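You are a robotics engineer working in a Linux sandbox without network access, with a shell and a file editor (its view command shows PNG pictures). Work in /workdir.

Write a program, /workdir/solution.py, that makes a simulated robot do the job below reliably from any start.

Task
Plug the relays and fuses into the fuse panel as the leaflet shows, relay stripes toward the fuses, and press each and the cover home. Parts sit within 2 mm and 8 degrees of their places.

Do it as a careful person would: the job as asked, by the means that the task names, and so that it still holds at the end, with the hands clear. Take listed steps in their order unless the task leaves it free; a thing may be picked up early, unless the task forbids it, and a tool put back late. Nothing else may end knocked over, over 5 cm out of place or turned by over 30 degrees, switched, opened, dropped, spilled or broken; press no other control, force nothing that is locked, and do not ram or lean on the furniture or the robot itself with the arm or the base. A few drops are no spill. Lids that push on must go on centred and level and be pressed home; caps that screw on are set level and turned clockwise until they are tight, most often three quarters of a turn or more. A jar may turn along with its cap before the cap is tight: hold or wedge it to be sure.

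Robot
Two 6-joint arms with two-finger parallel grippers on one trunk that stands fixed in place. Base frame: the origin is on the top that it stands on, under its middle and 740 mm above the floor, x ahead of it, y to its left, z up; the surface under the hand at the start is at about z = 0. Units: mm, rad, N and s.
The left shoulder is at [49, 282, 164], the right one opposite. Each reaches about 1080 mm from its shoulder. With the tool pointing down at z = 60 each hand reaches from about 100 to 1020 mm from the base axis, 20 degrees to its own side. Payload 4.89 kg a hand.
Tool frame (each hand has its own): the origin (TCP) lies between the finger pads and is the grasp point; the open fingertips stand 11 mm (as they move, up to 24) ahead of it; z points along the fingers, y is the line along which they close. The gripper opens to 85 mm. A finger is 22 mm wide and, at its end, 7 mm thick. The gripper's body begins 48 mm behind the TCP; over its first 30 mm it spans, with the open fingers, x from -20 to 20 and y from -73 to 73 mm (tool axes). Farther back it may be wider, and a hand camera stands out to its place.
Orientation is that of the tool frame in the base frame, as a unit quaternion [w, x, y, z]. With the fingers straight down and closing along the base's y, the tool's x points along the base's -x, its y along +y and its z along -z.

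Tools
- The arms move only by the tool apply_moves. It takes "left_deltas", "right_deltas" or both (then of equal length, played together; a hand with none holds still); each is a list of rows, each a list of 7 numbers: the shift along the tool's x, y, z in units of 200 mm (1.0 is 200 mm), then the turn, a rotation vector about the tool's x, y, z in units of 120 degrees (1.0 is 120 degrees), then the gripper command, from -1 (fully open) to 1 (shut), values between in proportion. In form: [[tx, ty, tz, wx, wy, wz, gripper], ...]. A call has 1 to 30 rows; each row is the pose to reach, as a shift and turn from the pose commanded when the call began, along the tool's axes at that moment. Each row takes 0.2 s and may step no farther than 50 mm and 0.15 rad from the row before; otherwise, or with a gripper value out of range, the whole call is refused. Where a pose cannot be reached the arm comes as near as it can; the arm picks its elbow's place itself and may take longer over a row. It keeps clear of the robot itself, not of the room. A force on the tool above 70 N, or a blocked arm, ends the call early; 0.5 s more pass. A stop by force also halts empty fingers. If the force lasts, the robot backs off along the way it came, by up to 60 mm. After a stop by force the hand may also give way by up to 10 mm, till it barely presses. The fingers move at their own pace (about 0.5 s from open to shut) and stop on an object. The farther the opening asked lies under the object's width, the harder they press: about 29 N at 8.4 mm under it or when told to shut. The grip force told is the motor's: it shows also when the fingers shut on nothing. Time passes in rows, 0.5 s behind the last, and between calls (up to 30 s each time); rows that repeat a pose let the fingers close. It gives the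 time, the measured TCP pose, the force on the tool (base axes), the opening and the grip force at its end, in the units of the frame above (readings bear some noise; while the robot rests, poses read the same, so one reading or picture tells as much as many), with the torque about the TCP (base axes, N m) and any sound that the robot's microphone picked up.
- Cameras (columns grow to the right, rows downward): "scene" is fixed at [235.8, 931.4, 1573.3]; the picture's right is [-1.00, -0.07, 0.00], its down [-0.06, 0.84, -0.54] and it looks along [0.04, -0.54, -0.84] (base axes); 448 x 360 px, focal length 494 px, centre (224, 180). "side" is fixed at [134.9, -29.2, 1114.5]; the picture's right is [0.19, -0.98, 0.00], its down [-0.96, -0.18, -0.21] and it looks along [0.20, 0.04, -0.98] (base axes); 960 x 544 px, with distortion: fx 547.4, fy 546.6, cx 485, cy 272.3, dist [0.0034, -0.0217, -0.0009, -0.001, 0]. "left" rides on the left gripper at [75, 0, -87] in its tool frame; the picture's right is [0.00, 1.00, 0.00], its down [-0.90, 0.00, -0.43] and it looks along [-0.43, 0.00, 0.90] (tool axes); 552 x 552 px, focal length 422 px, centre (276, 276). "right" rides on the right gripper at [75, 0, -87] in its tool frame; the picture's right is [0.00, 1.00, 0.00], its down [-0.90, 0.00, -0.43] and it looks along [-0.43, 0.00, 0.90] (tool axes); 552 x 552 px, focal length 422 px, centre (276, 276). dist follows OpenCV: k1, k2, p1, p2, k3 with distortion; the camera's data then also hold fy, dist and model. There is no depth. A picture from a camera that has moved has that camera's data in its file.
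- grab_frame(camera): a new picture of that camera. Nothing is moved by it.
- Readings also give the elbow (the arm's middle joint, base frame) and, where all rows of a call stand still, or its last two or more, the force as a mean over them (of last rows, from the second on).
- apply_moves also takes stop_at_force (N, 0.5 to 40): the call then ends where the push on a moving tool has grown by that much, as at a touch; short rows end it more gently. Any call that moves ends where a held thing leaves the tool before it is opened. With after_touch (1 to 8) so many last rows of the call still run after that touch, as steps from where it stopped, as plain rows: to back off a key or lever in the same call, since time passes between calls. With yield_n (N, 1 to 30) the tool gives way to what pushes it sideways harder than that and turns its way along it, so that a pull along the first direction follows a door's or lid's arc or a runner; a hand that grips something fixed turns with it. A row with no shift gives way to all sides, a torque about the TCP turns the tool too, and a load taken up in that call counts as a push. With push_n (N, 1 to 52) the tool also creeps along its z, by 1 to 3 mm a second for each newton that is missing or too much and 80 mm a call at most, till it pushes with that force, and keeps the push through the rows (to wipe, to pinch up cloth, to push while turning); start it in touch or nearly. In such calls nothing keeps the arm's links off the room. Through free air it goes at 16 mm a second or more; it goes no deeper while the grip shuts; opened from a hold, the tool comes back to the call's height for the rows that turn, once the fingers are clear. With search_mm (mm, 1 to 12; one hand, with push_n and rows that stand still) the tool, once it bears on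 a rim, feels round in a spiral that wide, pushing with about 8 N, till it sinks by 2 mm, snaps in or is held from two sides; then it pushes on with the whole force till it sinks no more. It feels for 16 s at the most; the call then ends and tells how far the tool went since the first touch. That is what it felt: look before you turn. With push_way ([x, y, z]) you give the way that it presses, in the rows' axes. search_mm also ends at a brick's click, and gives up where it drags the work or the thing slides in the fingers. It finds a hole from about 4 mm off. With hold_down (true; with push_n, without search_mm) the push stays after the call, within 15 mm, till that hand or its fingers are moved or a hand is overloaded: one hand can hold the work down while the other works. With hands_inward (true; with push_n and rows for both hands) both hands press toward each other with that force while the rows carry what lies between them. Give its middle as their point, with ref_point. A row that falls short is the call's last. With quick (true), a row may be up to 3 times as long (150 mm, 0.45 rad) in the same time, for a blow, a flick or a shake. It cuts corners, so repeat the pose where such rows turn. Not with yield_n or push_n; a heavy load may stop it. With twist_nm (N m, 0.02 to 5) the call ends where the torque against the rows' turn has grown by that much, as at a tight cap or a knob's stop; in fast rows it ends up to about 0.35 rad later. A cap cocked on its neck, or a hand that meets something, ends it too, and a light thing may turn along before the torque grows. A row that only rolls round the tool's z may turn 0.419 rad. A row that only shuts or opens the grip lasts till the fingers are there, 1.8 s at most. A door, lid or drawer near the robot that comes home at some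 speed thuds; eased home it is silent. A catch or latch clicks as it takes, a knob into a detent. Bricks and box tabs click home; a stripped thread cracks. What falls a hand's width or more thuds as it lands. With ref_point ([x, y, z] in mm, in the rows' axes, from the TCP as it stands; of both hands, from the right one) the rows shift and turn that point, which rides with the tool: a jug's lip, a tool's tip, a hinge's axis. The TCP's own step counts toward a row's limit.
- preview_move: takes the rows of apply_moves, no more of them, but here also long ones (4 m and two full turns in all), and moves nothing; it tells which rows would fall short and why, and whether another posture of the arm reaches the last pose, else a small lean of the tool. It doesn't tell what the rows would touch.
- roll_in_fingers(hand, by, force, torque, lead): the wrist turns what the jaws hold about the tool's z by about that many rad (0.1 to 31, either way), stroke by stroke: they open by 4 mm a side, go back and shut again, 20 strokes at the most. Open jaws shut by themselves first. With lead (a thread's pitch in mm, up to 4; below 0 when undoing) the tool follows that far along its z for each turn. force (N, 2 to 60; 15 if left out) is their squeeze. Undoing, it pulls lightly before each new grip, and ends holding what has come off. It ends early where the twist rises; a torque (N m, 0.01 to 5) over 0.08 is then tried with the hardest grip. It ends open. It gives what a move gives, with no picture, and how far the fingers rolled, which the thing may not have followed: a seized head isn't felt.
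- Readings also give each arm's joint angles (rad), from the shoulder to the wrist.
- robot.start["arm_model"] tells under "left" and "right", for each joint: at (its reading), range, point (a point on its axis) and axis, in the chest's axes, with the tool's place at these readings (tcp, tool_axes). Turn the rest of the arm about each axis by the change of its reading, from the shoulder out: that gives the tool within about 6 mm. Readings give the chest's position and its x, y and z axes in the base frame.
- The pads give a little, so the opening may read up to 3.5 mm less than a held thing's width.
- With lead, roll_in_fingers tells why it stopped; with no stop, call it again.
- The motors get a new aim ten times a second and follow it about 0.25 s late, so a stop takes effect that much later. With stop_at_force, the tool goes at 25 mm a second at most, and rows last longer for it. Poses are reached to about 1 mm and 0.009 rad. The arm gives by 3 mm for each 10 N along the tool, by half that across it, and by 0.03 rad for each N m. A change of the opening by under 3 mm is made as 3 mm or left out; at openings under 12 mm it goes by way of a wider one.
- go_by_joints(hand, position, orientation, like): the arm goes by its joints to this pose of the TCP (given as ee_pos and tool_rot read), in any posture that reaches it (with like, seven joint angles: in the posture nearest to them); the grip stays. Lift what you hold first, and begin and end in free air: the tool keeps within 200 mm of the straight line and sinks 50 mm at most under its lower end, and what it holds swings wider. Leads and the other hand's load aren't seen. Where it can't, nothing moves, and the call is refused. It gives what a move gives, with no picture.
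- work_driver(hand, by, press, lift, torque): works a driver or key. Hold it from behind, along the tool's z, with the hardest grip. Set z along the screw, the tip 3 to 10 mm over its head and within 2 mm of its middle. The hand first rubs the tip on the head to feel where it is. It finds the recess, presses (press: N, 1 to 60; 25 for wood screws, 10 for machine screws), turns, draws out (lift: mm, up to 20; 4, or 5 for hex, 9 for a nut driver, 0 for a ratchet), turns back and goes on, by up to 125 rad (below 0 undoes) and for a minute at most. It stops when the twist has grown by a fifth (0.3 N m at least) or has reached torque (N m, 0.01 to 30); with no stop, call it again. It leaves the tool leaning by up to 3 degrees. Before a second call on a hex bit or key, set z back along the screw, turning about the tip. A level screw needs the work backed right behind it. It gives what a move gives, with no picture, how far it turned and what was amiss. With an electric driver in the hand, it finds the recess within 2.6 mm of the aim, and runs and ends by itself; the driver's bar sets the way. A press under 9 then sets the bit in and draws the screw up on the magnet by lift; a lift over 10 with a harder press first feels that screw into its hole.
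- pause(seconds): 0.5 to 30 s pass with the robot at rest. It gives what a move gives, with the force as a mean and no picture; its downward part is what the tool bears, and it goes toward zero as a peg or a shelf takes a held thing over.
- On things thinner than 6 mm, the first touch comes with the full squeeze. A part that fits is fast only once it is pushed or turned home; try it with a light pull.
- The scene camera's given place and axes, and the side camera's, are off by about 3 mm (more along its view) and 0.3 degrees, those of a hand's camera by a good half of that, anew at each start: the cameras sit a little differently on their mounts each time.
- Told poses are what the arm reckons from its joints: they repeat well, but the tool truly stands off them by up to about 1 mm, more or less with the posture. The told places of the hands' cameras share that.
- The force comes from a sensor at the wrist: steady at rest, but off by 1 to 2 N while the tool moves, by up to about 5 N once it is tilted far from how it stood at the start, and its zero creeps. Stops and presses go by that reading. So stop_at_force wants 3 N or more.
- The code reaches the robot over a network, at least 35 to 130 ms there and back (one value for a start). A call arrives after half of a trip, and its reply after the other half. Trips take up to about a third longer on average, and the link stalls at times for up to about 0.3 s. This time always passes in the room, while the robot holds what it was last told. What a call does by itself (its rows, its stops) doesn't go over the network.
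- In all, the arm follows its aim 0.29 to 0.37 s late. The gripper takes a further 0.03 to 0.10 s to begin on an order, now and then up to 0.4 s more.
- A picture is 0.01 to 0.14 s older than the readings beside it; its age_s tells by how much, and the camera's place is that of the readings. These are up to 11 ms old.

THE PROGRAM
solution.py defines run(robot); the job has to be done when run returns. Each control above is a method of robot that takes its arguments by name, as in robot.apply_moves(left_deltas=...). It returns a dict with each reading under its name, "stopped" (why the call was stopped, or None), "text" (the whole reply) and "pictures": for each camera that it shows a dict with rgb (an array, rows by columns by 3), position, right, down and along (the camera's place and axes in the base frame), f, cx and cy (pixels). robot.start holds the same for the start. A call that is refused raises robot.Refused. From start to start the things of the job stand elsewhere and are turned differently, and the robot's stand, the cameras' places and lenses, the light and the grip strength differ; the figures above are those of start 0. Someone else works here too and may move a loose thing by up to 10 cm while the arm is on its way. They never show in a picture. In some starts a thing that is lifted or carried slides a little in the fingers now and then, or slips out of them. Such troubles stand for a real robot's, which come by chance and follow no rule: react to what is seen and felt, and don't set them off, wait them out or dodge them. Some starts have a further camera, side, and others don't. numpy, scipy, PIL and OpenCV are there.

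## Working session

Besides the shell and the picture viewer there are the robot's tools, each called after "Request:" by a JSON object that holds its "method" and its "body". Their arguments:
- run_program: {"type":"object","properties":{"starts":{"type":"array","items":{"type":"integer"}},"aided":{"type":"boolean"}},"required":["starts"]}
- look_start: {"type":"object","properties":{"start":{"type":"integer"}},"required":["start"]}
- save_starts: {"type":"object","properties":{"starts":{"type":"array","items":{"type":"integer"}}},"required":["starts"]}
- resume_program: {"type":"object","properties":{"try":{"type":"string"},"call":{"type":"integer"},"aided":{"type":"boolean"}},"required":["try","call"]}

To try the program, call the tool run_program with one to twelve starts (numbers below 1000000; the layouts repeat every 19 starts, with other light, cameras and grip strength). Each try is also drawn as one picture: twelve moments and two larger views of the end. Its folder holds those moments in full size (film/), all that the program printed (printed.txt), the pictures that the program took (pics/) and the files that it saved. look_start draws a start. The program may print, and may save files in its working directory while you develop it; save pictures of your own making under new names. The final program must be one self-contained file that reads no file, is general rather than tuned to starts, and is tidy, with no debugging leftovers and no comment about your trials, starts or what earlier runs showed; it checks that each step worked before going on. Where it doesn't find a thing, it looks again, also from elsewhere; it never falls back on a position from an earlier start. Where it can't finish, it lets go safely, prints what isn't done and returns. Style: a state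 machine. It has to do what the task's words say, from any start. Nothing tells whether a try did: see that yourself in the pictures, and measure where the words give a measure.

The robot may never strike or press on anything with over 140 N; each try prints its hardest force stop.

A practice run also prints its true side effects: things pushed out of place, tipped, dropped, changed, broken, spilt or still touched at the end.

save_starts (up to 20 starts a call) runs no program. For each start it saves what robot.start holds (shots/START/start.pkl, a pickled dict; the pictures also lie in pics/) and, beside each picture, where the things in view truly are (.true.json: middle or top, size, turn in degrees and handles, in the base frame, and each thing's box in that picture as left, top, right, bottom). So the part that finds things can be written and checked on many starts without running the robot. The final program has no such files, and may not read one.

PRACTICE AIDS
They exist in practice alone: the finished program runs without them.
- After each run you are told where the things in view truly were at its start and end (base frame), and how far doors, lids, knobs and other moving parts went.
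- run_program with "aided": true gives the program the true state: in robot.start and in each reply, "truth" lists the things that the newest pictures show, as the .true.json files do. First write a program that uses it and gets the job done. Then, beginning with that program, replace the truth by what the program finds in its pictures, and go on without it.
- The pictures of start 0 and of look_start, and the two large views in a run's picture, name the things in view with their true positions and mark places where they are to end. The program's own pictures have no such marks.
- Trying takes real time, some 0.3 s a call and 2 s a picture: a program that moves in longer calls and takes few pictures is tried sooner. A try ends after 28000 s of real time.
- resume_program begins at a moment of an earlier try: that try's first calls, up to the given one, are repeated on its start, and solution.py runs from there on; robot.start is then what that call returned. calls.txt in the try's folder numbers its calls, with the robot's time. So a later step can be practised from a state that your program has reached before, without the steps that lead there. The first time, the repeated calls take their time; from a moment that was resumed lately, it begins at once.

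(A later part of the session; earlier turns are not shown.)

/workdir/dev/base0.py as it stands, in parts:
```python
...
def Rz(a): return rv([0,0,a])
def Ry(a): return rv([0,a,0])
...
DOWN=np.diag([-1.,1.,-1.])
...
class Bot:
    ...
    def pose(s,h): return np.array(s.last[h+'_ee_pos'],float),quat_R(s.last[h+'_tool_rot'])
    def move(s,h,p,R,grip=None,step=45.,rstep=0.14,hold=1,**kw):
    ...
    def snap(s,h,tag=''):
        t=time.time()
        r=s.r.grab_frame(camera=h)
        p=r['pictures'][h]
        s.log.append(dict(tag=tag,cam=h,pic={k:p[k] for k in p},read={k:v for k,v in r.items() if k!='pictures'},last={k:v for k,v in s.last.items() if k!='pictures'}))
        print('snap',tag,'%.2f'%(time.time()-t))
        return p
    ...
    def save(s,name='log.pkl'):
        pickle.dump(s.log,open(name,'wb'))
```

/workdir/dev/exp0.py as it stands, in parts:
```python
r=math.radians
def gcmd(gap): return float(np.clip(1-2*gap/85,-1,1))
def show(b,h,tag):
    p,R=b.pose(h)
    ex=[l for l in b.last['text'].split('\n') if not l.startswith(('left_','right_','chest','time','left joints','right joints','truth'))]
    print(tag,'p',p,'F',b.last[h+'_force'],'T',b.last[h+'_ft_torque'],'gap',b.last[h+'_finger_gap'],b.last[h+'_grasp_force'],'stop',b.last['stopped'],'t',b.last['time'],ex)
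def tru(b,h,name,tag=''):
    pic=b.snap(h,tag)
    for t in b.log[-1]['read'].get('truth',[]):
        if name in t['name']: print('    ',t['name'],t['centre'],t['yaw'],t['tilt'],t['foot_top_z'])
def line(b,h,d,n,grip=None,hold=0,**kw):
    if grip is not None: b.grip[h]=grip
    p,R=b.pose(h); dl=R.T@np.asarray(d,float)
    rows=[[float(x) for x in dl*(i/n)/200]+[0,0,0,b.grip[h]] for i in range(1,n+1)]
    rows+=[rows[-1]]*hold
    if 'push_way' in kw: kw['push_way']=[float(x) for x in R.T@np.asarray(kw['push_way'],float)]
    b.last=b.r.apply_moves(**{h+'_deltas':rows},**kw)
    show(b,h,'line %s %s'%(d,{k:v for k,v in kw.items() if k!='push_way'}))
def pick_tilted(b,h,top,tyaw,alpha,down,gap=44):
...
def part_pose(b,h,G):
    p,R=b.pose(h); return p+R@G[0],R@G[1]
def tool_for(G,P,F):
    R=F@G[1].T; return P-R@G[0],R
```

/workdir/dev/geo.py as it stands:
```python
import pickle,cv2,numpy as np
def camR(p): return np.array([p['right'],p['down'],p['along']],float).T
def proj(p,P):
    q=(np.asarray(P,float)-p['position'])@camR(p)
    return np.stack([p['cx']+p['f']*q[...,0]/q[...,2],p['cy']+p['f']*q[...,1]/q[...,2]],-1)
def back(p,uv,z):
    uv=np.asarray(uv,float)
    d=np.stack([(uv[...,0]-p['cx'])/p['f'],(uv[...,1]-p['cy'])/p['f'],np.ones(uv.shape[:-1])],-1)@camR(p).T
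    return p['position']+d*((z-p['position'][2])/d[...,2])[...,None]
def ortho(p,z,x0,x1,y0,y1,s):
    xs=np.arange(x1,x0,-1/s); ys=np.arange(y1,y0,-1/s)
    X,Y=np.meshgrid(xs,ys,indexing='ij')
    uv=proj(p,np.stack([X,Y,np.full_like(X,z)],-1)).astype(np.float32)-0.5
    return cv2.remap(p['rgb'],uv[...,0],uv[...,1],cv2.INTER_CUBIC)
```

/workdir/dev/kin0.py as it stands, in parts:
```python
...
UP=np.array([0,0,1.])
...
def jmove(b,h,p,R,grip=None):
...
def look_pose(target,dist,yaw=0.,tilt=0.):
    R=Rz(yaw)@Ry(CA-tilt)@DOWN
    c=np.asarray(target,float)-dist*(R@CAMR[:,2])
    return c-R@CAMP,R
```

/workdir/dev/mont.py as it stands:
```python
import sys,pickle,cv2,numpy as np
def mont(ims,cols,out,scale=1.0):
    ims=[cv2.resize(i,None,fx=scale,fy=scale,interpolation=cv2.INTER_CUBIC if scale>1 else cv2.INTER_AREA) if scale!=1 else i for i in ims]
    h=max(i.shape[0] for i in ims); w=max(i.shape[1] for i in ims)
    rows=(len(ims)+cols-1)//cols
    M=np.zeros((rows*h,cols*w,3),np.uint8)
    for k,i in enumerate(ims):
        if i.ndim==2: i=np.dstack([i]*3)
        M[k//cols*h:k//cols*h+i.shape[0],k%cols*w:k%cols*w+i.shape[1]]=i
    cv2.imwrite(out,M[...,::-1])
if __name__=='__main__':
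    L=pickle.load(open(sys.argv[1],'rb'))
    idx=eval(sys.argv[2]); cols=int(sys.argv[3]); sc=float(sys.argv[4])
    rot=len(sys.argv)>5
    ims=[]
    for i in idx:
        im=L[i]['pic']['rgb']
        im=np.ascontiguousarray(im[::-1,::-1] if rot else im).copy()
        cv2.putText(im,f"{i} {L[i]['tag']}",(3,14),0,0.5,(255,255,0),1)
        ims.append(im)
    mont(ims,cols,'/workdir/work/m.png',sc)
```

```bash
cd /workdir; grep -v "^snap" runs/006_start0/printed.txt | sed 's/stopped in row.*got t/STOP t/; s/\["stopped.*//' | cut -c1-220 | head -52; python3 - <<'EOF'
import sys; sys.path.insert(0,'dev')
from mont import *
L=pickle.load(open('runs/006_start0/log.pkl','rb'))
ims=[]
for i,l in enumerate(L[:16]):
    im=l['pic']['rgb'][176:456,136:416].copy(); cv2.putText(im,f"{i} {l['tag']}",(3,14),0,0.5,(255,255,0),1); ims.append(im)
mont(ims,4,'work/m.png',1.2)
EOF
```

```text
left jmove [400 450 330] err [-0.3 -0.5 -0.3] [0. 0. 0.] q [-0.49 -0.43  1.95  1.52  1.57 -0.49] [-0.49  -0.431  1.946  1.515  1.571 -0.489] None 2.5
right jmove [ 400 -300  200] err [-0.5 -0.2 -0.1] [0. 0. 0.] q [-0.04 -0.33  2.22  1.89  1.57 -0.04] [-0.042 -0.33   2.224  1.894  1.571 -0.042] None 4.7
right jmove [ 460.4 -325.9   92.2] err [ 0.16 -0.03  0.3 ] [ 0.0009 -0.0013  0.0018] q [-0.62  0.08  2.37  1.85  0.76  0.82] [-0.618  0.075  2.368  1.845  0.764  0.812] None 8.7
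right move [ 460.4 -325.9   27.2] err [-0.24  0.27 -0.6 ] [ 0.0022  0.     -0.0038] F [-0.4, -2.1, 0.1] gap 44.5 None t 10.2 real 0.39 []
line [0, 0, -9] {'stop_at_force': 4} p [ 460.4 -325.7   21.4] F [0.1, -2.1, 0.4] T [0.18, 0.09, 0.02] gap 44.5 0.1 stop STOP t 12.3 
touch -0.8029305232529751
line [0, 0, 2.5] {} p [ 460.  -325.7   23.8] F [-0.6, -2.4, -0.6] T [0.24, 0.02, -0.06] gap 44.5 0.0 stop None t 13.5 []
line [0, 0, 0] {} p [ 460.  -325.7   23.8] F [-0.4, -2.3, -0.5] T [0.26, 0.03, -0.03] gap 29.1 28.7 stop None t 15.1 []
G (array([5.60616679e+00, 1.92599174e-14, 4.17229327e+01]), array([[ 0.81974466, -0.00172765, -0.57272656],
       [ 0.00103498, -0.99998935,  0.00449787],
       [-0.57272823, -0.00427986, -0.81973414]]))
line [0, 0, 60] {} p [ 460.4 -325.1   83.5] F [1.0, -2.8, -0.8] T [0.31, 0.14, 0.12] gap 29.1 28.3 stop None t 16.6 []
     yellow fuse [463.0, -304.0, 64.0] 75.0 88 [59.0, 69.0]
     yellow fuse [467.0, -435.0, 4.0] -102.0 88 [-1.0, 9.0]
right jmove [ 339.9 -146.1  112.4] err [-0.1  -0.8  -0.01] [-0.0008 -0.0005  0.0001] q [ 0.01 -0.26  2.57  2.31  0.96 -1.56] [ 0.003 -0.26   2.569  2.309  0.962 -1.564] None 22.7
     yellow fuse [340.0, -127.0, 91.0] -91.0 2 [74.0, 107.0]
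     yellow fuse [467.0, -435.0, 4.0] -102.0 88 [-1.0, 9.0]
right move [ 339.9 -146.1   66.4] err [-0.6   0.5  -0.21] [-0.0008  0.0022  0.001 ] F [0.9, -2.0, -0.2] gap 29.1 None t 24.2 real 0.61 []
     yellow fuse [340.0, -126.0, 44.0] -91.0 2 [28.0, 61.0]
     yellow fuse [467.0, -435.0, 4.0] -102.0 88 [-1.0, 9.0]
tip [-0.70430225  0.47170541  3.77284612]
line [0, 0, -12] {'stop_at_force': 4} p [ 340.3 -145.7   64. ] F [-0.1, -1.9, 0.3] T [0.21, 0.03, 0.0] gap 29.1 29.1 stop STOP t 26.1 
tip [0.37438584 0.32128029 1.54657797]
     yellow fuse [341.0, -126.0, 42.0] -91.0 2 [26.0, 59.0]
     yellow fuse [467.0, -435.0, 4.0] -102.0 88 [-1.0, 9.0]
line [0, 0, 0] {'push_n': 5} p [ 340.4 -145.8   63.9] F [-1.0, -1.8, 3.5] T [0.3, 0.03, 0.0] gap 29.1 28.8 stop None t 28.0 []
tip [0.46508872 0.43893074 1.55911106]
line [0, 0, 0] {'push_n': 10} p [ 340.5 -146.    63.8] F [-2.6, -2.8, 9.8] T [0.42, 0.09, 0.06] gap 29.1 28.9 stop None t 29.8 []
tip [0.5551144  0.35543654 1.5200305 ]
line [0, 0, 0] {'push_n': 15} p [ 340.7 -146.2   63.7] F [-4.8, -2.6, 16.2] T [0.54, 0.1, 0.09] gap 29.1 28.3 stop None t 31.5 []
tip [0.80371542 0.32190589 1.5076705 ]
line [0, 0, 0] {'push_n': 25} p [ 340.7 -147.1   58. ] F [-4.3, -6.0, 16.5] T [0.48, 0.16, 0.13] gap 28.9 29.6 stop None t 33.2 []
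tip [ 0.813916   -0.69439914 -4.25379472]
     yellow fuse [341.0, -127.0, 42.0] -90.0 6 [26.0, 59.0]
     yellow fuse [467.0, -435.0, 4.0] -102.0 88 [-1.0, 9.0]
line [0, 0, 0] {} p [ 340.7 -147.4   57.9] F [0.5, -2.0, 0.0] T [0.24, 0.1, 0.02] gap 41.6 0.1 stop None t 35.4 []
line [0, 0, 50] {} p [ 340.2 -145.8  103.2] F [-0.2, -2.7, -1.3] T [0.44, 0.03, -0.05] gap 41.6 0.1 stop None t 36.8 []
     yellow fuse [343.0, -140.0, 30.0] -64.0 88 [25.0, 35.0]
     yellow fuse [467.0, -435.0, 4.0] -102.0 88 [-1.0, 9.0]
right jmove [ 400 -300  200] err [ 0.4  0.3 -0.2] [-0.004 -0.002  0.   ] q [-0.04 -0.33  2.22  1.89  1.57 -0.04] [-0.038 -0.326  2.222  1.895  1.573 -0.038] None 40.7
right jmove [ 471.4 -414.4   92.2] err [-0.37  0.73 -0.4 ] [0.0028 0.0065 0.0014] q [ 0.14  0.31  2.11  1.96  2.45 -1.  ] [ 0.141  0.305  2.115  1.962  2.445 -1.009] None 44.3
right move [ 471.4 -414.4   27.2] err [ 0.13 -0.37 -0.  ] [-0.0046 -0.0029  0.0003] F [-0.4, 1.4, 0.1] gap 44.7 None t 45.8 real 0.35 []
line [0, 0, -9] {'stop_at_force': 4} p [ 471.5 -414.8   21.2] F [1.0, 0.5, 0.4] T [-0.12, 0.1, -0.14] gap 44.7 0.5 stop STOP t 48.4 
touch -1.0029305232529744
line [0, 0, 2.5] {} p [ 471.6 -414.9   23.3] F [0.7, 0.3, -0.1] T [-0.06, 0.02, -0.09] gap 44.7 0.0 stop None t 49.5 []
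line [0, 0, 0] {} p [ 471.6 -414.9   23.2] F [0.5, 0.3, -0.3] T [-0.1, 0.03, -0.08] gap 29.1 29.0 stop None t 51.6 []
G (array([5.81392722e+00, 2.22109983e-14, 4.11522835e+01]), array([[ 8.21350405e-01, -2.94455540e-03, -5.70416376e-01],
       [-3.82914874e-03, -9.99992607e-01, -3.51566412e-04],
       [-5.70411123e-01,  2.47296836e-03, -8.21355608e-01]]))
line [0, 0, 60] {} p [ 471.6 -414.7   83.4] F [0.1, 1.0, 0.9] T [-0.02, -0.04, -0.01] gap 29.1 28.8 stop None t 53.2 []
     yellow fuse [343.0, -140.0, 30.0] -64.0 88 [25.0, 35.0]
     yellow fuse [467.0, -436.0, 64.0] -104.0 88 [59.0, 69.0]
```

View /workdir/work/m.png

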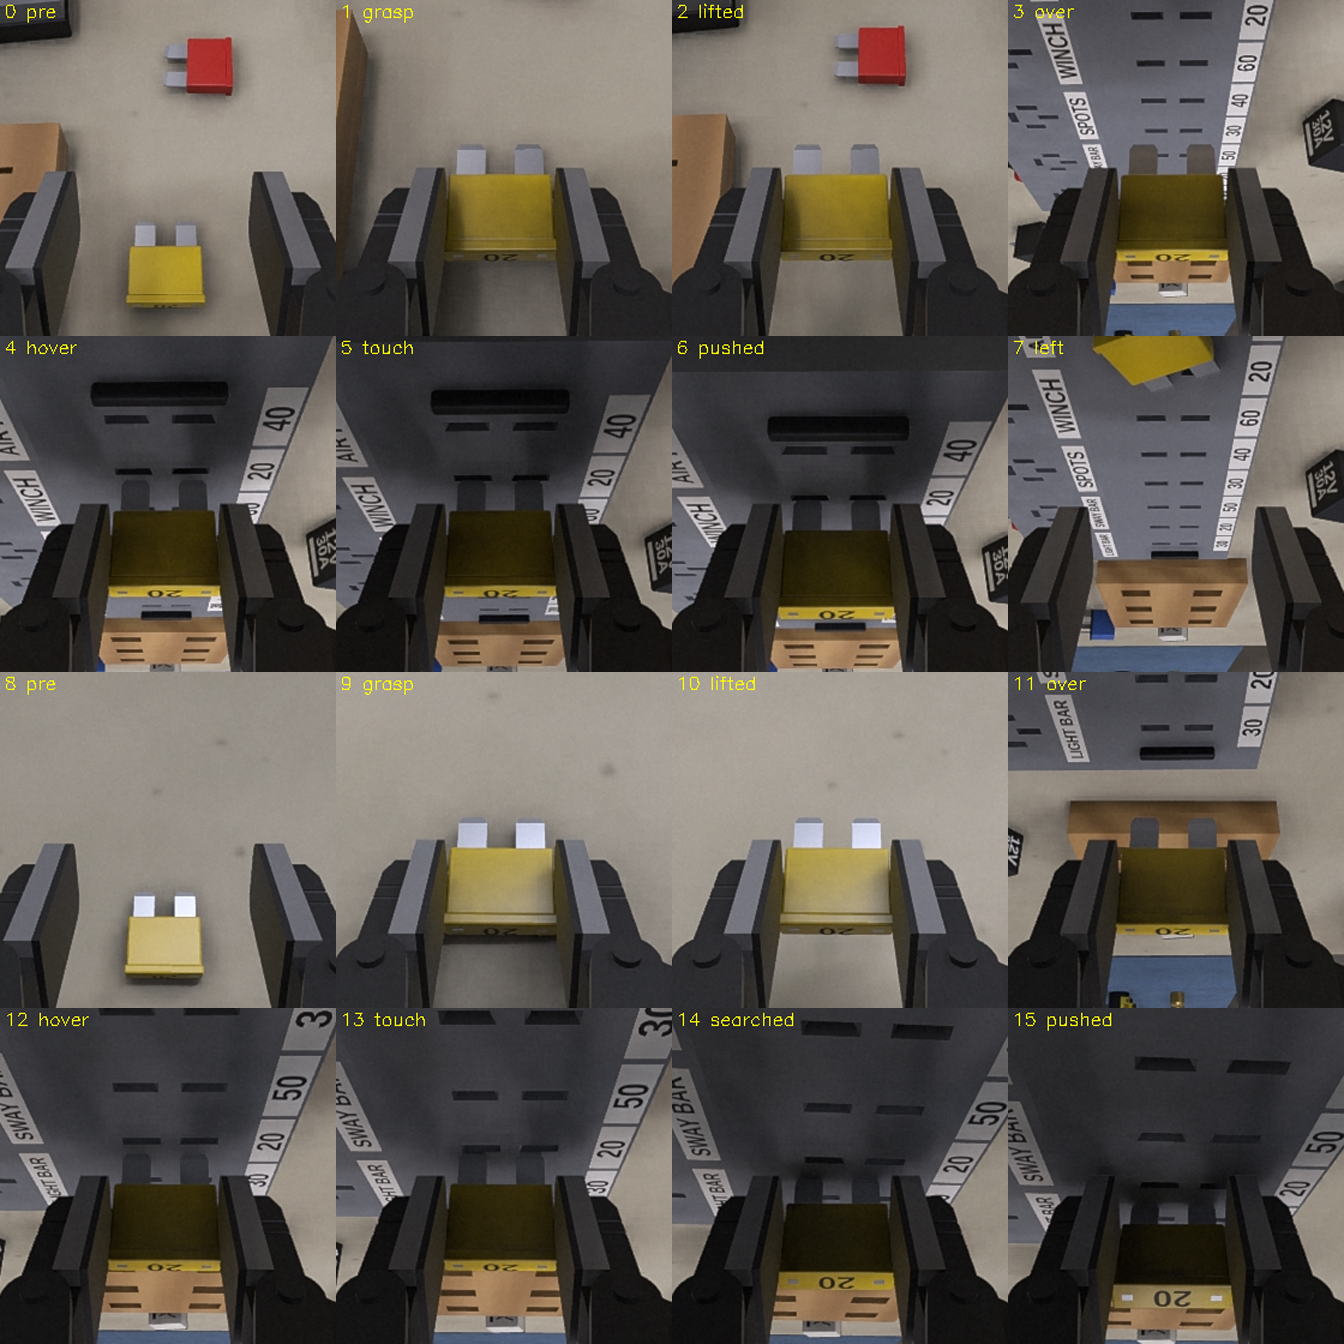

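```bash
cd /workdir; python3 - <<'EOF'
import sys; sys.path.insert(0,'dev')
from mont import *
from geo import *
L=pickle.load(open('runs/006_start0/log.pkl','rb'))
ims=[]
for i in (5,13):
    p=L[i]['pic']; p=dict(p); p['rgb']=np.clip(p['rgb'].astype(float)*3,0,255).astype(np.uint8)
    y0=-126.8 if i==5 else 8.2
    im=ortho(p,26,315,365,y0-35,y0+15,10)
    for Y in range(-30,15,5): cv2.putText(im,str(Y),(int((15-Y)*10)-5,12),0,0.35,(255,255,0),1); cv2.line(im,(int((15-Y)*10),15),(int((15-Y)*10),35),(255,255,0))
    ims.append(im)
    ims.append(cv2.resize(p['rgb'][270:370,226:326],None,fx=5,fy=5,interpolation=cv2.INTER_CUBIC))
p=L[1]['pic']
im=ortho(p,8,438,488,-330,-280,10); ims.append(im)
ims.append(cv2.resize(p['rgb'][285:405,216:336],None,fx=4.1,fy=4.1,interpolation=cv2.INTER_CUBIC))
mont(ims,3,'work/m.png',1)
EOF
```

```text
(no output)
```

View /workdir/work/m.png

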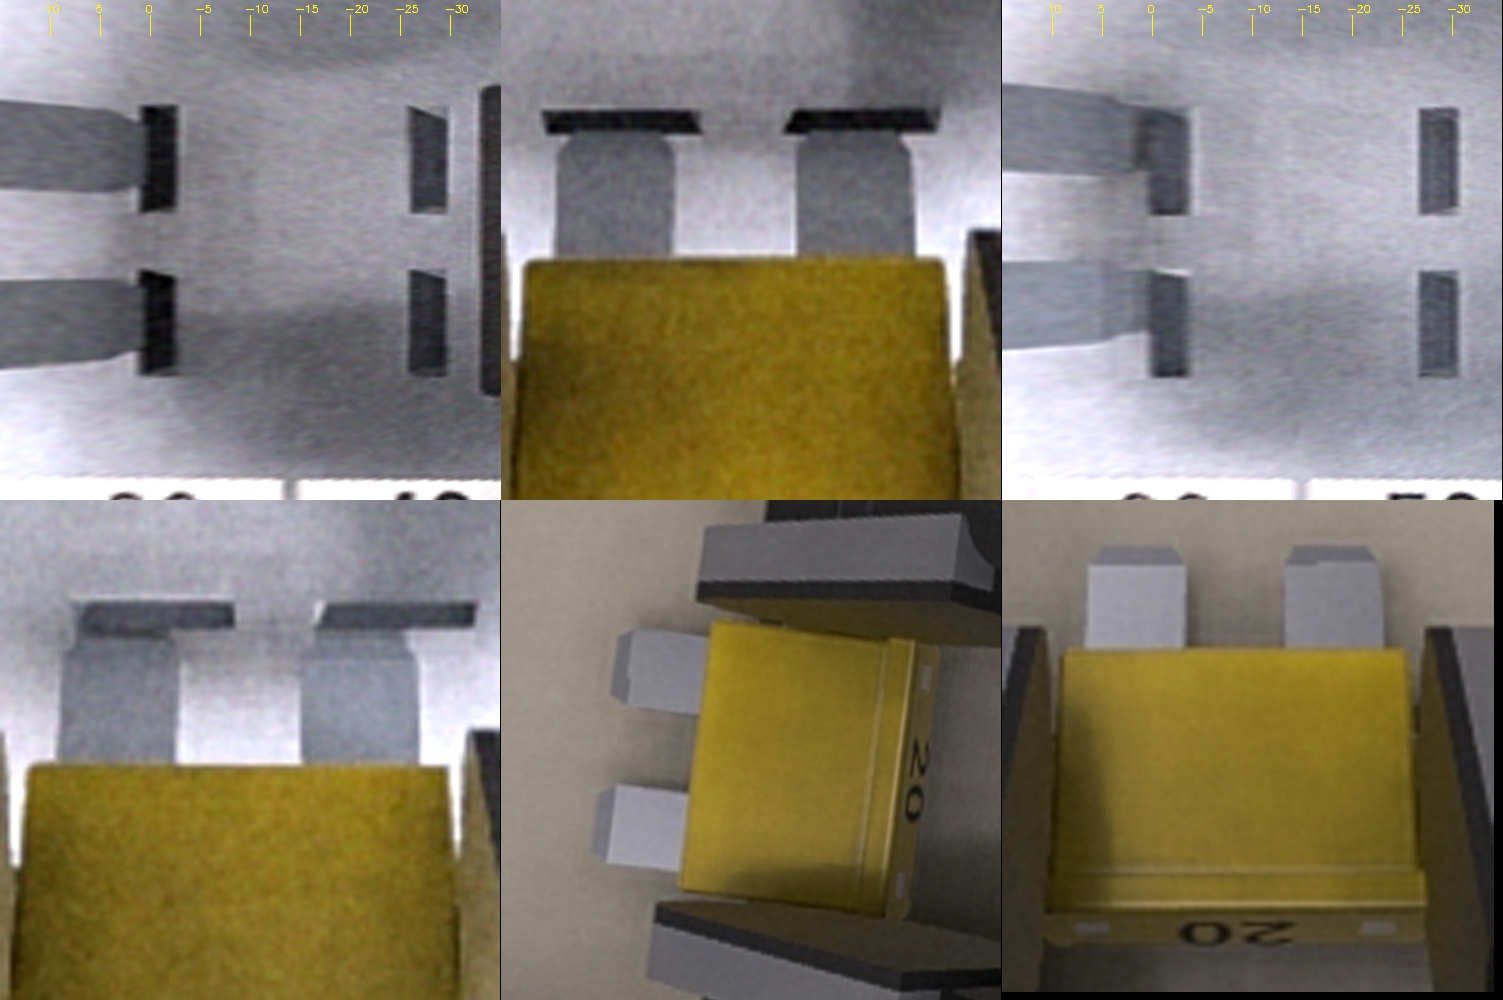

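```bash
cd /workdir/dev && sed -i "s/print(tag,'p',p/ex=[e for e in ex if not e.startswith('stopped')]; print(tag,'p',p/; s/'stop',b.last\['stopped'\]/'stop',(b.last['stopped'] or '')[:16]/" exp0.py && cat > e4.py <<'EOF'
def settle(b,h,G,P,F):
    for k in range(4):
        b.move(h,*tool_for(G,P,F))
        e=part_pose(b,h,G)[0]-P
        if np.abs(e[:2]).max()<0.5: break
def press(b,h,S,top,name):
    R=Rz(r(0))@DOWN
    b.grip[h]=1
    jmove(b,h,[S[0],S[1],top+24.5+25],R)
    line(b,h,[0,0,-30],15,stop_at_force=4)
    for f in (8,15,22,30,40):
        line(b,h,[0,0,0],3,push_n=f)
    line(b,h,[0,0,60],3,grip=-1); tru(b,h,name,'pressed')
def run(robot):
    b=Bot(robot)
    jmove(b,'left',[400,450,330],DOWN)
    h='right'
    for name,c,by,slot,lean,down in [('yellow',(463,-305),83,6,-1,8),('yellow',(467,-435),-102,1,-1,15)]:
        ty=r(by+180); t=np.array([math.cos(ty),math.sin(ty),0])
        top=np.array([c[0],c[1],4.5])+16.5*t
        jmove(b,h,[400,-300,200],DOWN)
        pg,Rg,F=pick_tilted(b,h,top,ty,r(55),down)
        F=F@Ry(r(2))
        tip=top-33*t-[0,0,1.2]
        tip=tip-Rg[:,1]*((tip-pg)@Rg[:,1])
        G=(Rg.T@(tip-pg),Rg.T@F)
        line(b,h,[0,0,60],3); tru(b,h,name,'lifted')
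        w=np.array([0,lean,0.]); Ft=Rz(r(-0.25))@np.c_[w,np.cross(UP,w),UP]
        S=np.array([339.8,-59.5+(3.5-slot)*27,26])
        jmove(b,h,*tool_for(G,S+[0,0,50],Ft))
        settle(b,h,G,S+[0,0,3],Ft); tru(b,h,name,'hover'); print('tip',part_pose(b,h,G)[0]-S)
        line(b,h,[0,0,-16],16,stop_at_force=4); print('tip',part_pose(b,h,G)[0]-S)
        tru(b,h,name,'touch')
        if down==8:
          for f in (5,10,15,20):
            line(b,h,[0,0,0],5,push_n=f,push_way=[0,0,-1]); print('tip',part_pose(b,h,G)[0]-S)
          tru(b,h,name,'pushed')
        line(b,h,[0,0,0],1,grip=gcmd(42),hold=2)
        line(b,h,[0,0,50],3); tru(b,h,name,'left')
        press(b,h,S,26+33,name)
    jmove(b,h,[400,-450,330],DOWN)
    h='left'
    for name,c,ty,slot in [('black',(465,181),-152,0)]:
        ty=r(ty); t=np.array([math.cos(ty),math.sin(ty),0])
        top=np.array([c[0],c[1],14])+19*t
        jmove(b,h,[450,200,200],DOWN)
        pg,Rg,F=pick_tilted(b,h,top+[0,0,0],ty,r(50),14)
        tip=top-38*t
        tip=tip-Rg[:,1]*((tip-pg)@Rg[:,1])
        G=(Rg.T@(tip-pg),Rg.T@F)
        line(b,h,[0,0,60],3); tru(b,h,name,'lifted')
        w=np.array([0,-1,0.]); Ft=Rz(r(-0.25))@np.c_[w,np.cross(UP,w),UP]
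        S=np.array([404.3,-59.5+(2-slot)*48,26])
        jmove(b,h,*tool_for(G,S+[0,0,50],Ft))
        settle(b,h,G,S+[0,0,3],Ft); tru(b,h,name,'hover'); print('tip',part_pose(b,h,G)[0]-S)
        line(b,h,[0,0,-16],16,stop_at_force=4); print('tip',part_pose(b,h,G)[0]-S)
        tru(b,h,name,'touch')
        for f in (5,10,15,20):
            line(b,h,[0,0,0],5,push_n=f,push_way=[0,0,-1]); print('tip',part_pose(b,h,G)[0]-S)
        tru(b,h,name,'pushed')
        line(b,h,[0,0,0],1,grip=gcmd(42),hold=2)
        line(b,h,[0,0,50],3); tru(b,h,name,'left')
        press(b,h,S,26+38,name)
    b.save()
EOF
cat base0.py kin0.py exp0.py e4.py > ../solution.py; echo "print()" >> /dev/null
```

```text
(no output)
```

Request:
{"method": "run_program", "body": {"starts": [0], "aided": true}}

```text
start 0: the program ran to its end; ended at 156 s after 98 calls; force stops 0; side effects: none; picture: runs/007_start0/film.png
truly, at the start (base frame, mm): black relay middle [465.0, 181.0, 14.0], turned -152.0 degrees; blue relay middle [427.0, 326.0, 14.0], turned 172.0 degrees; black relay middle [245.0, -14.0, 14.0], turned -23.0 degrees; white relay middle [342.0, 341.0, 14.0], turned -77.0 degrees; blue relay middle [450.0, -43.0, 14.0], turned -96.0 degrees; green fuse middle [578.0, -408.0, 4.0], turned 40.0 degrees; yellow fuse middle [463.0, -305.0, 4.0], turned 83.0 degrees; red fuse middle [490.0, -213.0, 4.0], turned 171.0 degrees; green fuse middle [228.0, -402.0, 4.0], turned 140.0 degrees; orange fuse middle [276.0, -193.0, 4.0], turned 7.0 degrees; blue fuse middle [286.0, -268.0, 4.0], turned -105.0 degrees; yellow fuse middle [467.0, -435.0, 4.0], turned -102.0 degrees; orange fuse middle [234.0, -111.0, 4.0], turned -159.0 degrees; fuse cover middle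 [514.0, -44.0, 14.0], turned -90.0 degrees; leaflet middle [665.0, -2.0, 133.0], turned -89.0 degrees; relay block middle [344.0, 224.0, 11.0], turned -91.0 degrees
truly, at the end (base frame, mm): black relay middle [404.0, 36.0, 34.0], turned -90.0 degrees; blue relay middle [427.0, 326.0, 14.0], turned 172.0 degrees; black relay middle [245.0, -14.0, 14.0], turned -23.0 degrees; white relay middle [342.0, 341.0, 14.0], turned -77.0 degrees; blue relay middle [450.0, -43.0, 14.0], turned -96.0 degrees; green fuse middle [578.0, -408.0, 4.0], turned 40.0 degrees; yellow fuse middle [340.0, -127.0, 31.0], turned -90.0 degrees; red fuse middle [490.0, -213.0, 4.0], turned 171.0 degrees; green fuse middle [228.0, -402.0, 4.0], turned 140.0 degrees; orange fuse middle [276.0, -193.0, 4.0], turned 7.0 degrees; blue fuse middle [286.0, -268.0, 4.0], turned -105.0 degrees; yellow fuse middle [344.0, 15.0, 30.0], turned -89.0 degrees; orange fuse middle [234.0, -111.0, 4.0], turned -159.0 degrees; fuse cover middle [514.0, -44.0, 14.0], turned -90.0 degrees; relay block middle [344.0, 224.0, 11.0], turned -91.0 degrees; leaflet middle [665.0, -2.0, 133.0], turned -89.0 degrees
n row 9 t 129.1 []
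tip [-0.10591589  0.79954073 -3.04040838]
snap touch 0.58
     black relay [404.0, 36.0, 43.0] -91.0 1 [24.0, 62.0]
     black relay [245.0, -14.0, 14.0] -23.0 90 [0.0, 29.0]
line [0, 0, 0] {'push_n': 5} p [403.8  26.2  56.8] F [0.0, 4.0, 3.2] T [0.15, 0.11, 0.07] gap 28.3 28.7 stop  t 131.0 []
tip [-0.2549731   0.76407076 -4.42057729]
line [0, 0, 0] {'push_n': 10} p [404.1  26.3  54.9] F [-1.0, 5.3, 8.4] T [0.21, 0.15, 0.1] gap 28.3 29.0 stop  t 132.8 []
tip [ 0.0453382   0.95742045 -6.29111454]
line [0, 0, 0] {'push_n': 15} p [404.2  26.2  53.3] F [-2.0, 6.3, 13.9] T [0.28, 0.19, 0.1] gap 28.3 28.5 stop  t 134.5 []
tip [ 0.1434197  0.9678359 -7.8559296]
line [0, 0, 0] {'push_n': 20} p [404.2  25.9  51.7] F [-3.3, 8.4, 21.5] T [0.32, 0.26, 0.1] gap 28.3 29.0 stop  t 136.3 []
tip [ 0.03913776  0.6685172  -9.45627861]
snap pushed 0.53
     black relay [404.0, 36.0, 36.0] -91.0 1 [17.0, 55.0]
     black relay [245.0, -14.0, 14.0] -23.0 90 [0.0, 29.0]
line [0, 0, 0] {} p [404.2  25.9  51.6] F [0.8, 0.4, -0.5] T [-0.04, 0.06, 0.07] gap 42.4 0.1 stop  t 138.4 []
line [0, 0, 50] {} p [403.7  26.4  95.4] F [0.9, 0.5, -0.8] T [-0.03, 0.09, 0.05] gap 42.4 0.1 stop  t 139.7 []
snap left 0.53
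     black relay [404.0, 36.0, 36.0] -91.0 1 [17.0, 55.0]
     black relay [245.0, -14.0, 14.0] -23.0 90 [0.0, 29.0]
left jmove [404.3  36.5 113.5] err [-0.3 -0.6 -0.6] [-0.002 -0.002 -0.006] q [0.58 0.18 2.   2.19 1.57 0.58] [0.578 0.185 2.005 2.192 1.571 0.572] None 143.6
line [0, 0, -30] {'stop_at_force': 4} p [404.1  36.4  82.7] F [-0.4, -0.6, 0.6] T [0.09, -0.05, 0.03] gap 0.0 22.9 stop  t 147.4 []
line [0, 0, 0] {'push_n': 8} p [404.4  35.9  78.9] F [-2.1, 0.4, 10.1] T [0.11, 0.07, 0.03] gap 0.0 23.7 stop  t 148.8 []
line [0, 0, 0] {'push_n': 15} p [404.5  35.7  77.5] F [-3.2, 1.4, 13.0] T [0.19, 0.1, 0.02] gap 0.0 23.5 stop  t 150.1 ['heard: snap']
line [0, 0, 0] {'push_n': 22} p [404.4  36.3  77.1] F [-5.1, 4.3, 21.0] T [0.18, 0.15, 0.02] gap 0.0 18.9 stop  t 151.5 []
line [0, 0, 0] {'push_n': 30} p [404.4  36.5  77. ] F [-6.9, 5.2, 28.6] T [0.21, 0.2, 0.02] gap 0.0 19.2 stop  t 152.8 []
line [0, 0, 0] {'push_n': 40} p [404.4  36.5  76.9] F [-9.8, 6.8, 41.6] T [0.25, 0.29, 0.02] gap 0.0 18.8 stop  t 154.2 []
line [0, 0, 60] {} p [404.3  36.6 121.6] F [-0.4, -0.3, -0.7] T [0.05, -0.04, 0.0] gap 85.3 0.2 stop  t 155.5 []
snap pressed 0.48
     black relay [404.0, 36.0, 34.0] -90.0 1 [15.0, 54.0]
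     black relay [245.0, -14.0, 14.0] -23.0 90 [0.0, 29.0]
```

```bash
cd /workdir; grep -v "^snap\|245.0, -14\|467.0, -435.0, 4.0\|jmove" runs/007_start0/printed.txt | sed 's/ T \[[^]]*\]//' | cut -c1-170 | head -84; python3 - <<'EOF'
import sys; sys.path.insert(0,'dev')
from mont import *
L=pickle.load(open('runs/007_start0/log.pkl','rb'))
ims=[]
for i,l in enumerate(L):
    if l['tag'] in ('pre','grasp'): continue
    im=l['pic']['rgb'][176:456,136:416].copy(); cv2.putText(im,f"{i} {l['tag']}",(3,14),0,0.5,(255,255,0),1); ims.append(im)
mont(ims,6,'work/m.png',1.0)
EOF
```

```text
right move [ 460.4 -325.9   27.2] err [-0.24  0.27 -0.6 ] [ 0.0022  0.     -0.0038] F [-0.4, -2.1, 0.1] gap 44.5 None t 10.2 real 0.48 []
line [0, 0, -9] {'stop_at_force': 4} p [ 460.4 -325.7   21.4] F [0.1, -2.1, 0.4] gap 44.5 0.1 stop stopped in row 8 t 12.3 []
touch -0.8029305232529751
line [0, 0, 2.5] {} p [ 460.  -325.7   23.8] F [-0.6, -2.4, -0.6] gap 44.5 0.0 stop  t 13.5 []
line [0, 0, 0] {} p [ 460.  -325.7   23.8] F [-0.4, -2.3, -0.5] gap 29.1 28.7 stop  t 15.1 []
line [0, 0, 60] {} p [ 460.4 -325.1   83.5] F [1.0, -2.8, -0.8] gap 29.1 28.3 stop  t 16.6 []
     yellow fuse [463.0, -304.0, 64.0] 75.0 88 [59.0, 69.0]
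right move [ 339.9 -146.2   67.1] err [-0.61  0.38 -0.61] [ 0.0046 -0.0033 -0.0006] F [0.5, -2.0, -0.2] gap 29.1 None t 24.0 real 0.93 []
right move [ 339.9 -146.2   67.1] err [ 0.39 -0.22  0.59] [-0.0061  0.0039  0.0001] F [-0.1, -2.0, -0.1] gap 29.1 None t 25.2 real 0.71 []
     yellow fuse [341.0, -128.0, 45.0] -90.0 0 [29.0, 62.0]
tip [ 0.24532821 -0.44994293  3.47928105]
line [0, 0, -16] {'stop_at_force': 4} p [ 340.3 -146.5   62. ] F [0.4, -1.4, 0.1] gap 29.1 29.0 stop stopped in row 9 t 27.7 []
tip [ 0.17546078 -0.48308555 -2.18696789]
     yellow fuse [341.0, -127.0, 40.0] -90.0 0 [23.0, 56.0]
line [0, 0, 0] {'push_n': 5} p [ 340.6 -146.7   61.5] F [-1.1, -1.6, 5.9] gap 29.1 28.6 stop  t 29.6 []
tip [ 0.47591841 -0.57954835 -2.63523538]
line [0, 0, 0] {'push_n': 10} p [ 340.4 -146.6   59.3] F [-0.4, -1.3, 4.1] gap 29.1 28.3 stop  t 31.4 []
tip [ 0.27591841 -0.47954835 -4.83523538]
line [0, 0, 0] {'push_n': 15} p [ 340.6 -146.8   57.2] F [-3.3, -1.1, 13.3] gap 29.1 29.6 stop  t 33.1 []
tip [ 0.45474578 -0.44290064 -6.81547555]
line [0, 0, 0] {'push_n': 20} p [ 340.5 -146.7   52.9] F [-5.4, -2.0, 17.7] gap 29.1 28.4 stop  t 34.9 ['heard: snap']
tip [  0.41423388  -0.29130745 -11.08965476]
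     yellow fuse [341.0, -128.0, 31.0] -90.0 1 [15.0, 48.0]
line [0, 0, 0] {} p [ 340.5 -146.7   53. ] F [0.4, -1.6, -0.6] gap 42.1 0.1 stop  t 37.0 []
line [0, 0, 50] {} p [ 340.  -146.4   97. ] F [0.6, -1.9, -1.7] gap 42.1 0.1 stop  t 38.3 []
     yellow fuse [341.0, -127.0, 31.0] -90.0 1 [15.0, 48.0]
line [0, 0, -30] {'stop_at_force': 4} p [ 340.2 -126.6   78.5] F [0.2, -0.9, 0.0] gap 0.0 23.0 stop  t 46.0 []
line [0, 0, 0] {'push_n': 8} p [ 340.2 -126.4   71.1] F [0.1, -0.2, 1.3] gap 0.0 19.4 stop  t 47.4 []
line [0, 0, 0] {'push_n': 15} p [ 340.2 -126.4   70.7] F [-3.0, 0.1, 13.8] gap 0.0 19.0 stop  t 48.7 []
line [0, 0, 0] {'push_n': 22} p [ 340.2 -126.1   70.6] F [-5.0, -0.3, 21.9] gap 0.0 19.3 stop  t 50.1 []
line [0, 0, 0] {'push_n': 30} p [ 340.1 -126.    70.5] F [-7.2, -0.6, 30.0] gap 0.0 19.1 stop  t 51.4 []
line [0, 0, 0] {'push_n': 40} p [ 340.2 -125.5   70.4] F [-9.9, -1.5, 41.1] gap 0.0 19.3 stop  t 52.8 []
line [0, 0, 60] {} p [ 339.7 -126.7  115.4] F [0.4, 0.0, -0.7] gap 85.3 0.1 stop  t 54.1 []
     yellow fuse [340.0, -127.0, 31.0] -90.0 0 [15.0, 48.0]
right move [ 469.9 -421.3   27.2] err [0.68 0.88 0.2 ] [-0.0029  0.0007 -0.0017] F [-0.2, 0.7, 0.3] gap 44.5 None t 61.3 real 0.51 []
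line [0, 0, -9] {'stop_at_force': 4} p [ 470.7 -420.3   21.4] F [-0.7, 1.7, 1.1] gap 44.5 0.1 stop stopped in row 9 t 63.7 []
touch -0.8029305232529751
line [0, 0, 2.5] {} p [ 470.7 -421.3   23.4] F [0.0, 0.0, -0.4] gap 44.5 0.1 stop  t 64.9 []
line [0, 0, 0] {} p [ 470.8 -421.3   23.3] F [-0.1, 0.0, -0.1] gap 28.1 29.4 stop  t 67.0 []
line [0, 0, 60] {} p [ 470.4 -421.    83.9] F [0.2, 0.8, -0.8] gap 28.1 28.5 stop  t 68.6 []
     yellow fuse [340.0, -127.0, 31.0] -90.0 0 [15.0, 48.0]
     yellow fuse [468.0, -435.0, 65.0] -103.0 88 [59.0, 70.0]
right move [339.8 -10.9  60.4] err [ 0.01  0.22 -0.07] [ 0.0041 -0.0006  0.0027] F [0.0, -1.5, -0.3] gap 28.1 None t 73.7 real 0.91 []
     yellow fuse [340.0, -127.0, 31.0] -90.0 0 [15.0, 48.0]
     yellow fuse [340.0, 8.0, 46.0] -90.0 0 [29.0, 62.0]
tip [-0.02367213  0.34434863  3.00535605]
line [0, 0, -16] {'stop_at_force': 4} p [339.5 -10.9  55.7] F [0.6, -2.1, -0.4] gap 28.1 28.7 stop stopped in row 6 t 75.7 []
tip [-0.32367213  0.14434863 -1.59464395]
     yellow fuse [340.0, -127.0, 31.0] -90.0 0 [15.0, 48.0]
     yellow fuse [340.0, 8.0, 41.0] -90.0 1 [25.0, 58.0]
line [0, 0, 0] {} p [339.5 -10.9  55.7] F [0.6, -1.9, -0.6] gap 42.1 0.2 stop  t 77.4 []
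line [0, 0, 50] {} p [339.8 -10.8 105.8] F [0.3, -2.9, -1.1] gap 42.1 0.0 stop  t 78.7 []
     yellow fuse [340.0, -127.0, 31.0] -90.0 0 [15.0, 48.0]
     yellow fuse [340.0, 15.0, 30.0] -89.0 88 [25.0, 35.0]
line [0, 0, -30] {'stop_at_force': 4} p [340.    8.8  79. ] F [0.4, -0.3, 1.1] gap 0.0 23.4 stop  t 86.2 []
line [0, 0, 0] {'push_n': 8} p [339.8   8.6  73.6] F [-1.0, -0.8, -0.2] gap 0.0 23.3 stop  t 87.5 []
line [0, 0, 0] {'push_n': 15} p [339.9   8.6  57.5] F [0.9, 0.0, 0.1] gap 0.0 23.6 stop  t 88.9 []
line [0, 0, 0] {'push_n': 22} p [340.    8.8  57.1] F [-4.6, -2.3, 21.9] gap 0.0 22.9 stop  t 90.2 []
line [0, 0, 0] {'push_n': 30} p [340.    8.8  57. ] F [-6.6, -3.8, 30.1] gap 0.0 23.5 stop  t 91.6 []
line [0, 0, 0] {'push_n': 40} p [340.1   8.7  56.9] F [-8.7, -6.2, 40.7] gap 0.0 23.2 stop  t 92.9 []
line [0, 0, 60] {} p [339.7   8.7 101.4] F [0.3, -0.7, 0.5] gap 85.3 0.1 stop  t 94.3 []
     yellow fuse [340.0, -127.0, 31.0] -90.0 0 [15.0, 48.0]
     yellow fuse [344.0, 15.0, 30.0] -89.0 88 [25.0, 35.0]
left move [451.3 173.7  28.2] err [-0.87  0.4  -0.81] [0.0015 0.0048 0.0029] F [-0.9, -1.1, -0.4] gap 43.9 None t 107.1 real 0.50 []
line [0, 0, -9] {'stop_at_force': 4} p [450.2 174.2  23. ] F [-1.2, -0.9, 0.6] gap 43.9 0.5 stop stopped in row 8 t 109.4 []
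touch -0.21060389709916194
line [0, 0, 2.5] {} p [451.3 174.2  25. ] F [-1.1, -0.8, -0.8] gap 43.9 0.1 stop  t 110.5 []
line [0, 0, 0] {} p [450.2 174.1  24.8] F [-0.9, -1.0, -0.5] gap 28.3 28.7 stop  t 112.1 []
line [0, 0, 60] {} p [450.3 174.3  85.5] F [-0.8, -0.6, -1.2] gap 28.3 29.3 stop  t 113.6 []
     black relay [464.0, 181.0, 75.0] -148.0 90 [60.0, 89.0]
left move [404.1  25.7  64.3] err [ 0.39 -0.8  -0.  ] [ 0.0014  0.0055 -0.0032] F [0.4, -0.1, -0.9] gap 28.3 None t 123.0 real 0.69 []
left move [404.1  25.7  64.3] err [0.29 0.3  0.1 ] [-0.0058 -0.0053 -0.0027] F [1.0, 0.0, -0.4] gap 28.3 None t 124.2 real 0.61 []
left move [404.1  25.7  64.3] err [-0.61  0.1   0.1 ] [0.0013 0.0052 0.0057] F [1.0, 0.1, -0.6] gap 28.3 None t 125.3 real 0.56 []
left move [404.1  25.7  64.3] err [ 0.49  0.3  -0.3 ] [ 0.0027 -0.0048 -0.004 ] F [0.9, 0.0, -0.9] gap 28.3 None t 126.5 real 0.61 []
     black relay [404.0, 36.0, 49.0] -91.0 1 [29.0, 68.0]
tip [0.70040676 0.38818744 2.72607459]
line [0, 0, -16] {'stop_at_force': 4} p [403.9  26.3  58.2] F [1.1, 0.3, -0.9] gap 28.3 29.2 stop stopped in row 9 t 129.1 []
tip [-0.10591589  0.79954073 -3.04040838]
     black relay [404.0, 36.0, 43.0] -91.0 1 [24.0, 62.0]
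line [0, 0, 0] {'push_n': 5} p [403.8  26.2  56.8] F [0.0, 4.0, 3.2] gap 28.3 28.7 stop  t 131.0 []
tip [-0.2549731   0.76407076 -4.42057729]
line [0, 0, 0] {'push_n': 10} p [404.1  26.3  54.9] F [-1.0, 5.3, 8.4] gap 28.3 29.0 stop  t 132.8 []
tip [ 0.0453382   0.95742045 -6.29111454]
line [0, 0, 0] {'push_n': 15} p [404.2  26.2  53.3] F [-2.0, 6.3, 13.9] gap 28.3 28.5 stop  t 134.5 []
```

View /workdir/work/m.png

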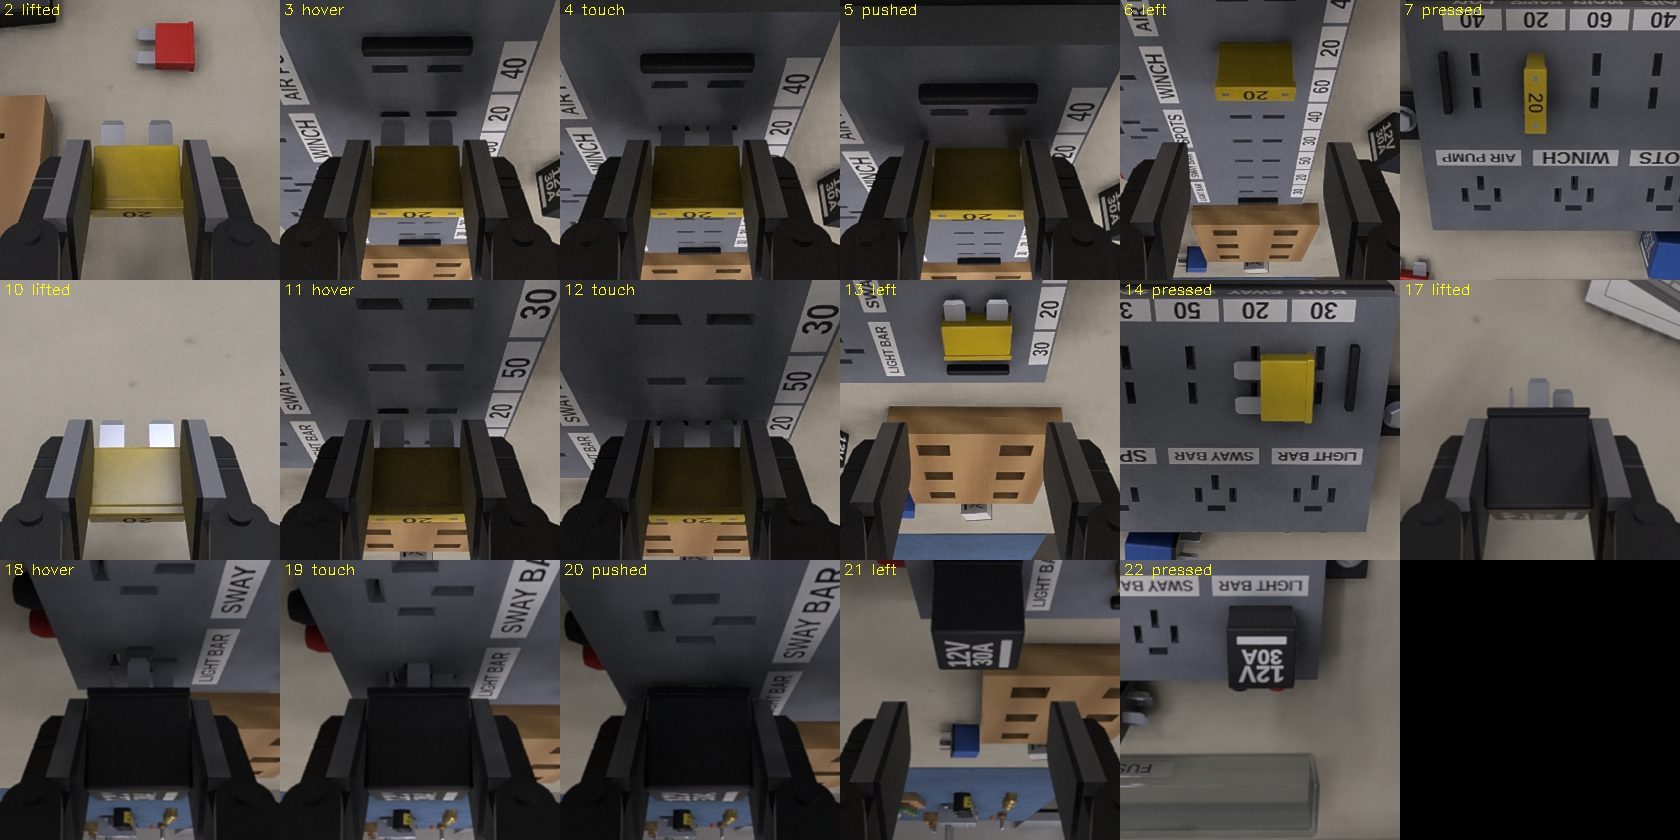

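```bash
cd /workdir/dev && cat > e5.py <<'EOF'
def run(robot):
    b=Bot(robot)
    jmove(b,'left',[400,400,330],DOWN)
    for yaw,g in ((0,44),(90,44),(90,85),(90,0)):
        jmove(b,'right',[380,-200,120],Rz(r(yaw))@DOWN,grip=gcmd(g))
        if yaw==0: jmove(b,'left',*look_pose([380,-200,220],330,r(-90),r(80)))
        b.snap('left','grip')
    jmove(b,'right',[380,-200,120],DOWN)
    jmove(b,'left',*look_pose([300,-250,280],600,r(-100),r(75))); b.snap('left','arm')
    jmove(b,'left',*look_pose([0,0,100],450,r(-160),r(55))); b.snap('left','post')
    jmove(b,'left',[400,400,330],DOWN)
    h='right'
    p,R=b.pose(h)
    for tgt in ([200,-380,30],[70,-297,30],[0,0,60],[-11,-193,30]):
        d=R.T@(np.array(tgt)-p)/200
        try:
            o=robot.preview_move(right_deltas=[[float(x) for x in d]+[0,0,0,-1]]); print(tgt,{k:v for k,v in o.items() if k not in('truth',)})
        except robot.Refused as e: print('refused',e)
    # drag a fuse and a relay
    jmove(b,h,[463,-300,23+9+10],DOWN,grip=1)
    line(b,h,[0,0,-14],7,stop_at_force=3)
    line(b,h,[30,-30,0],10,push_n=5)
    line(b,h,[0,0,80],3,grip=-1); tru(b,h,'yellow','dragged')
    jmove(b,h,[450,-49,23+28+40],DOWN,grip=1)
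    line(b,h,[0,0,-44],14,stop_at_force=3)
    line(b,h,[0,-90,0],20,push_n=4)
    line(b,h,[0,0,80],3,grip=-1); tru(b,h,'blue relay','dragged')
    # cover
    R=Rz(r(90))@DOWN
    jmove(b,h,[514,-44,120],R,grip=gcmd(60)); b.snap(h,'cover')
    b.move(h,[514,-44,22+8],R)
    line(b,h,[0,0,0],1,grip=1,hold=2); b.snap(h,'cover')
    line(b,h,[0,0,70],3); tru(b,h,'cover','lifted')
    R=Rz(r(89.75))@DOWN
    jmove(b,h,[340,-59.5,100],R); 
    b.move(h,[340,-59.5,30+26+10],R); tru(b,h,'cover','hover')
    line(b,h,[0,0,-14],14,stop_at_force=4); tru(b,h,'cover','touch')
    for f in (5,10,15,20):
        line(b,h,[0,0,0],3,push_n=f)
    tru(b,h,'cover','pushed')
    line(b,h,[0,0,0],1,grip=gcmd(60),hold=2)
    line(b,h,[0,0,60],3)
    line(b,h,[0,0,0],1,grip=1,hold=2)
    line(b,h,[0,0,-45],15,stop_at_force=4)
    for f in (10,20,30,40):
        line(b,h,[0,0,0],3,push_n=f)
    line(b,h,[0,0,120],3,grip=-1);tru(b,h,'cover','pressed')
    b.save()
EOF
cat base0.py kin0.py exp0.py e5.py > ../solution.py
```

```text
(no output)
```

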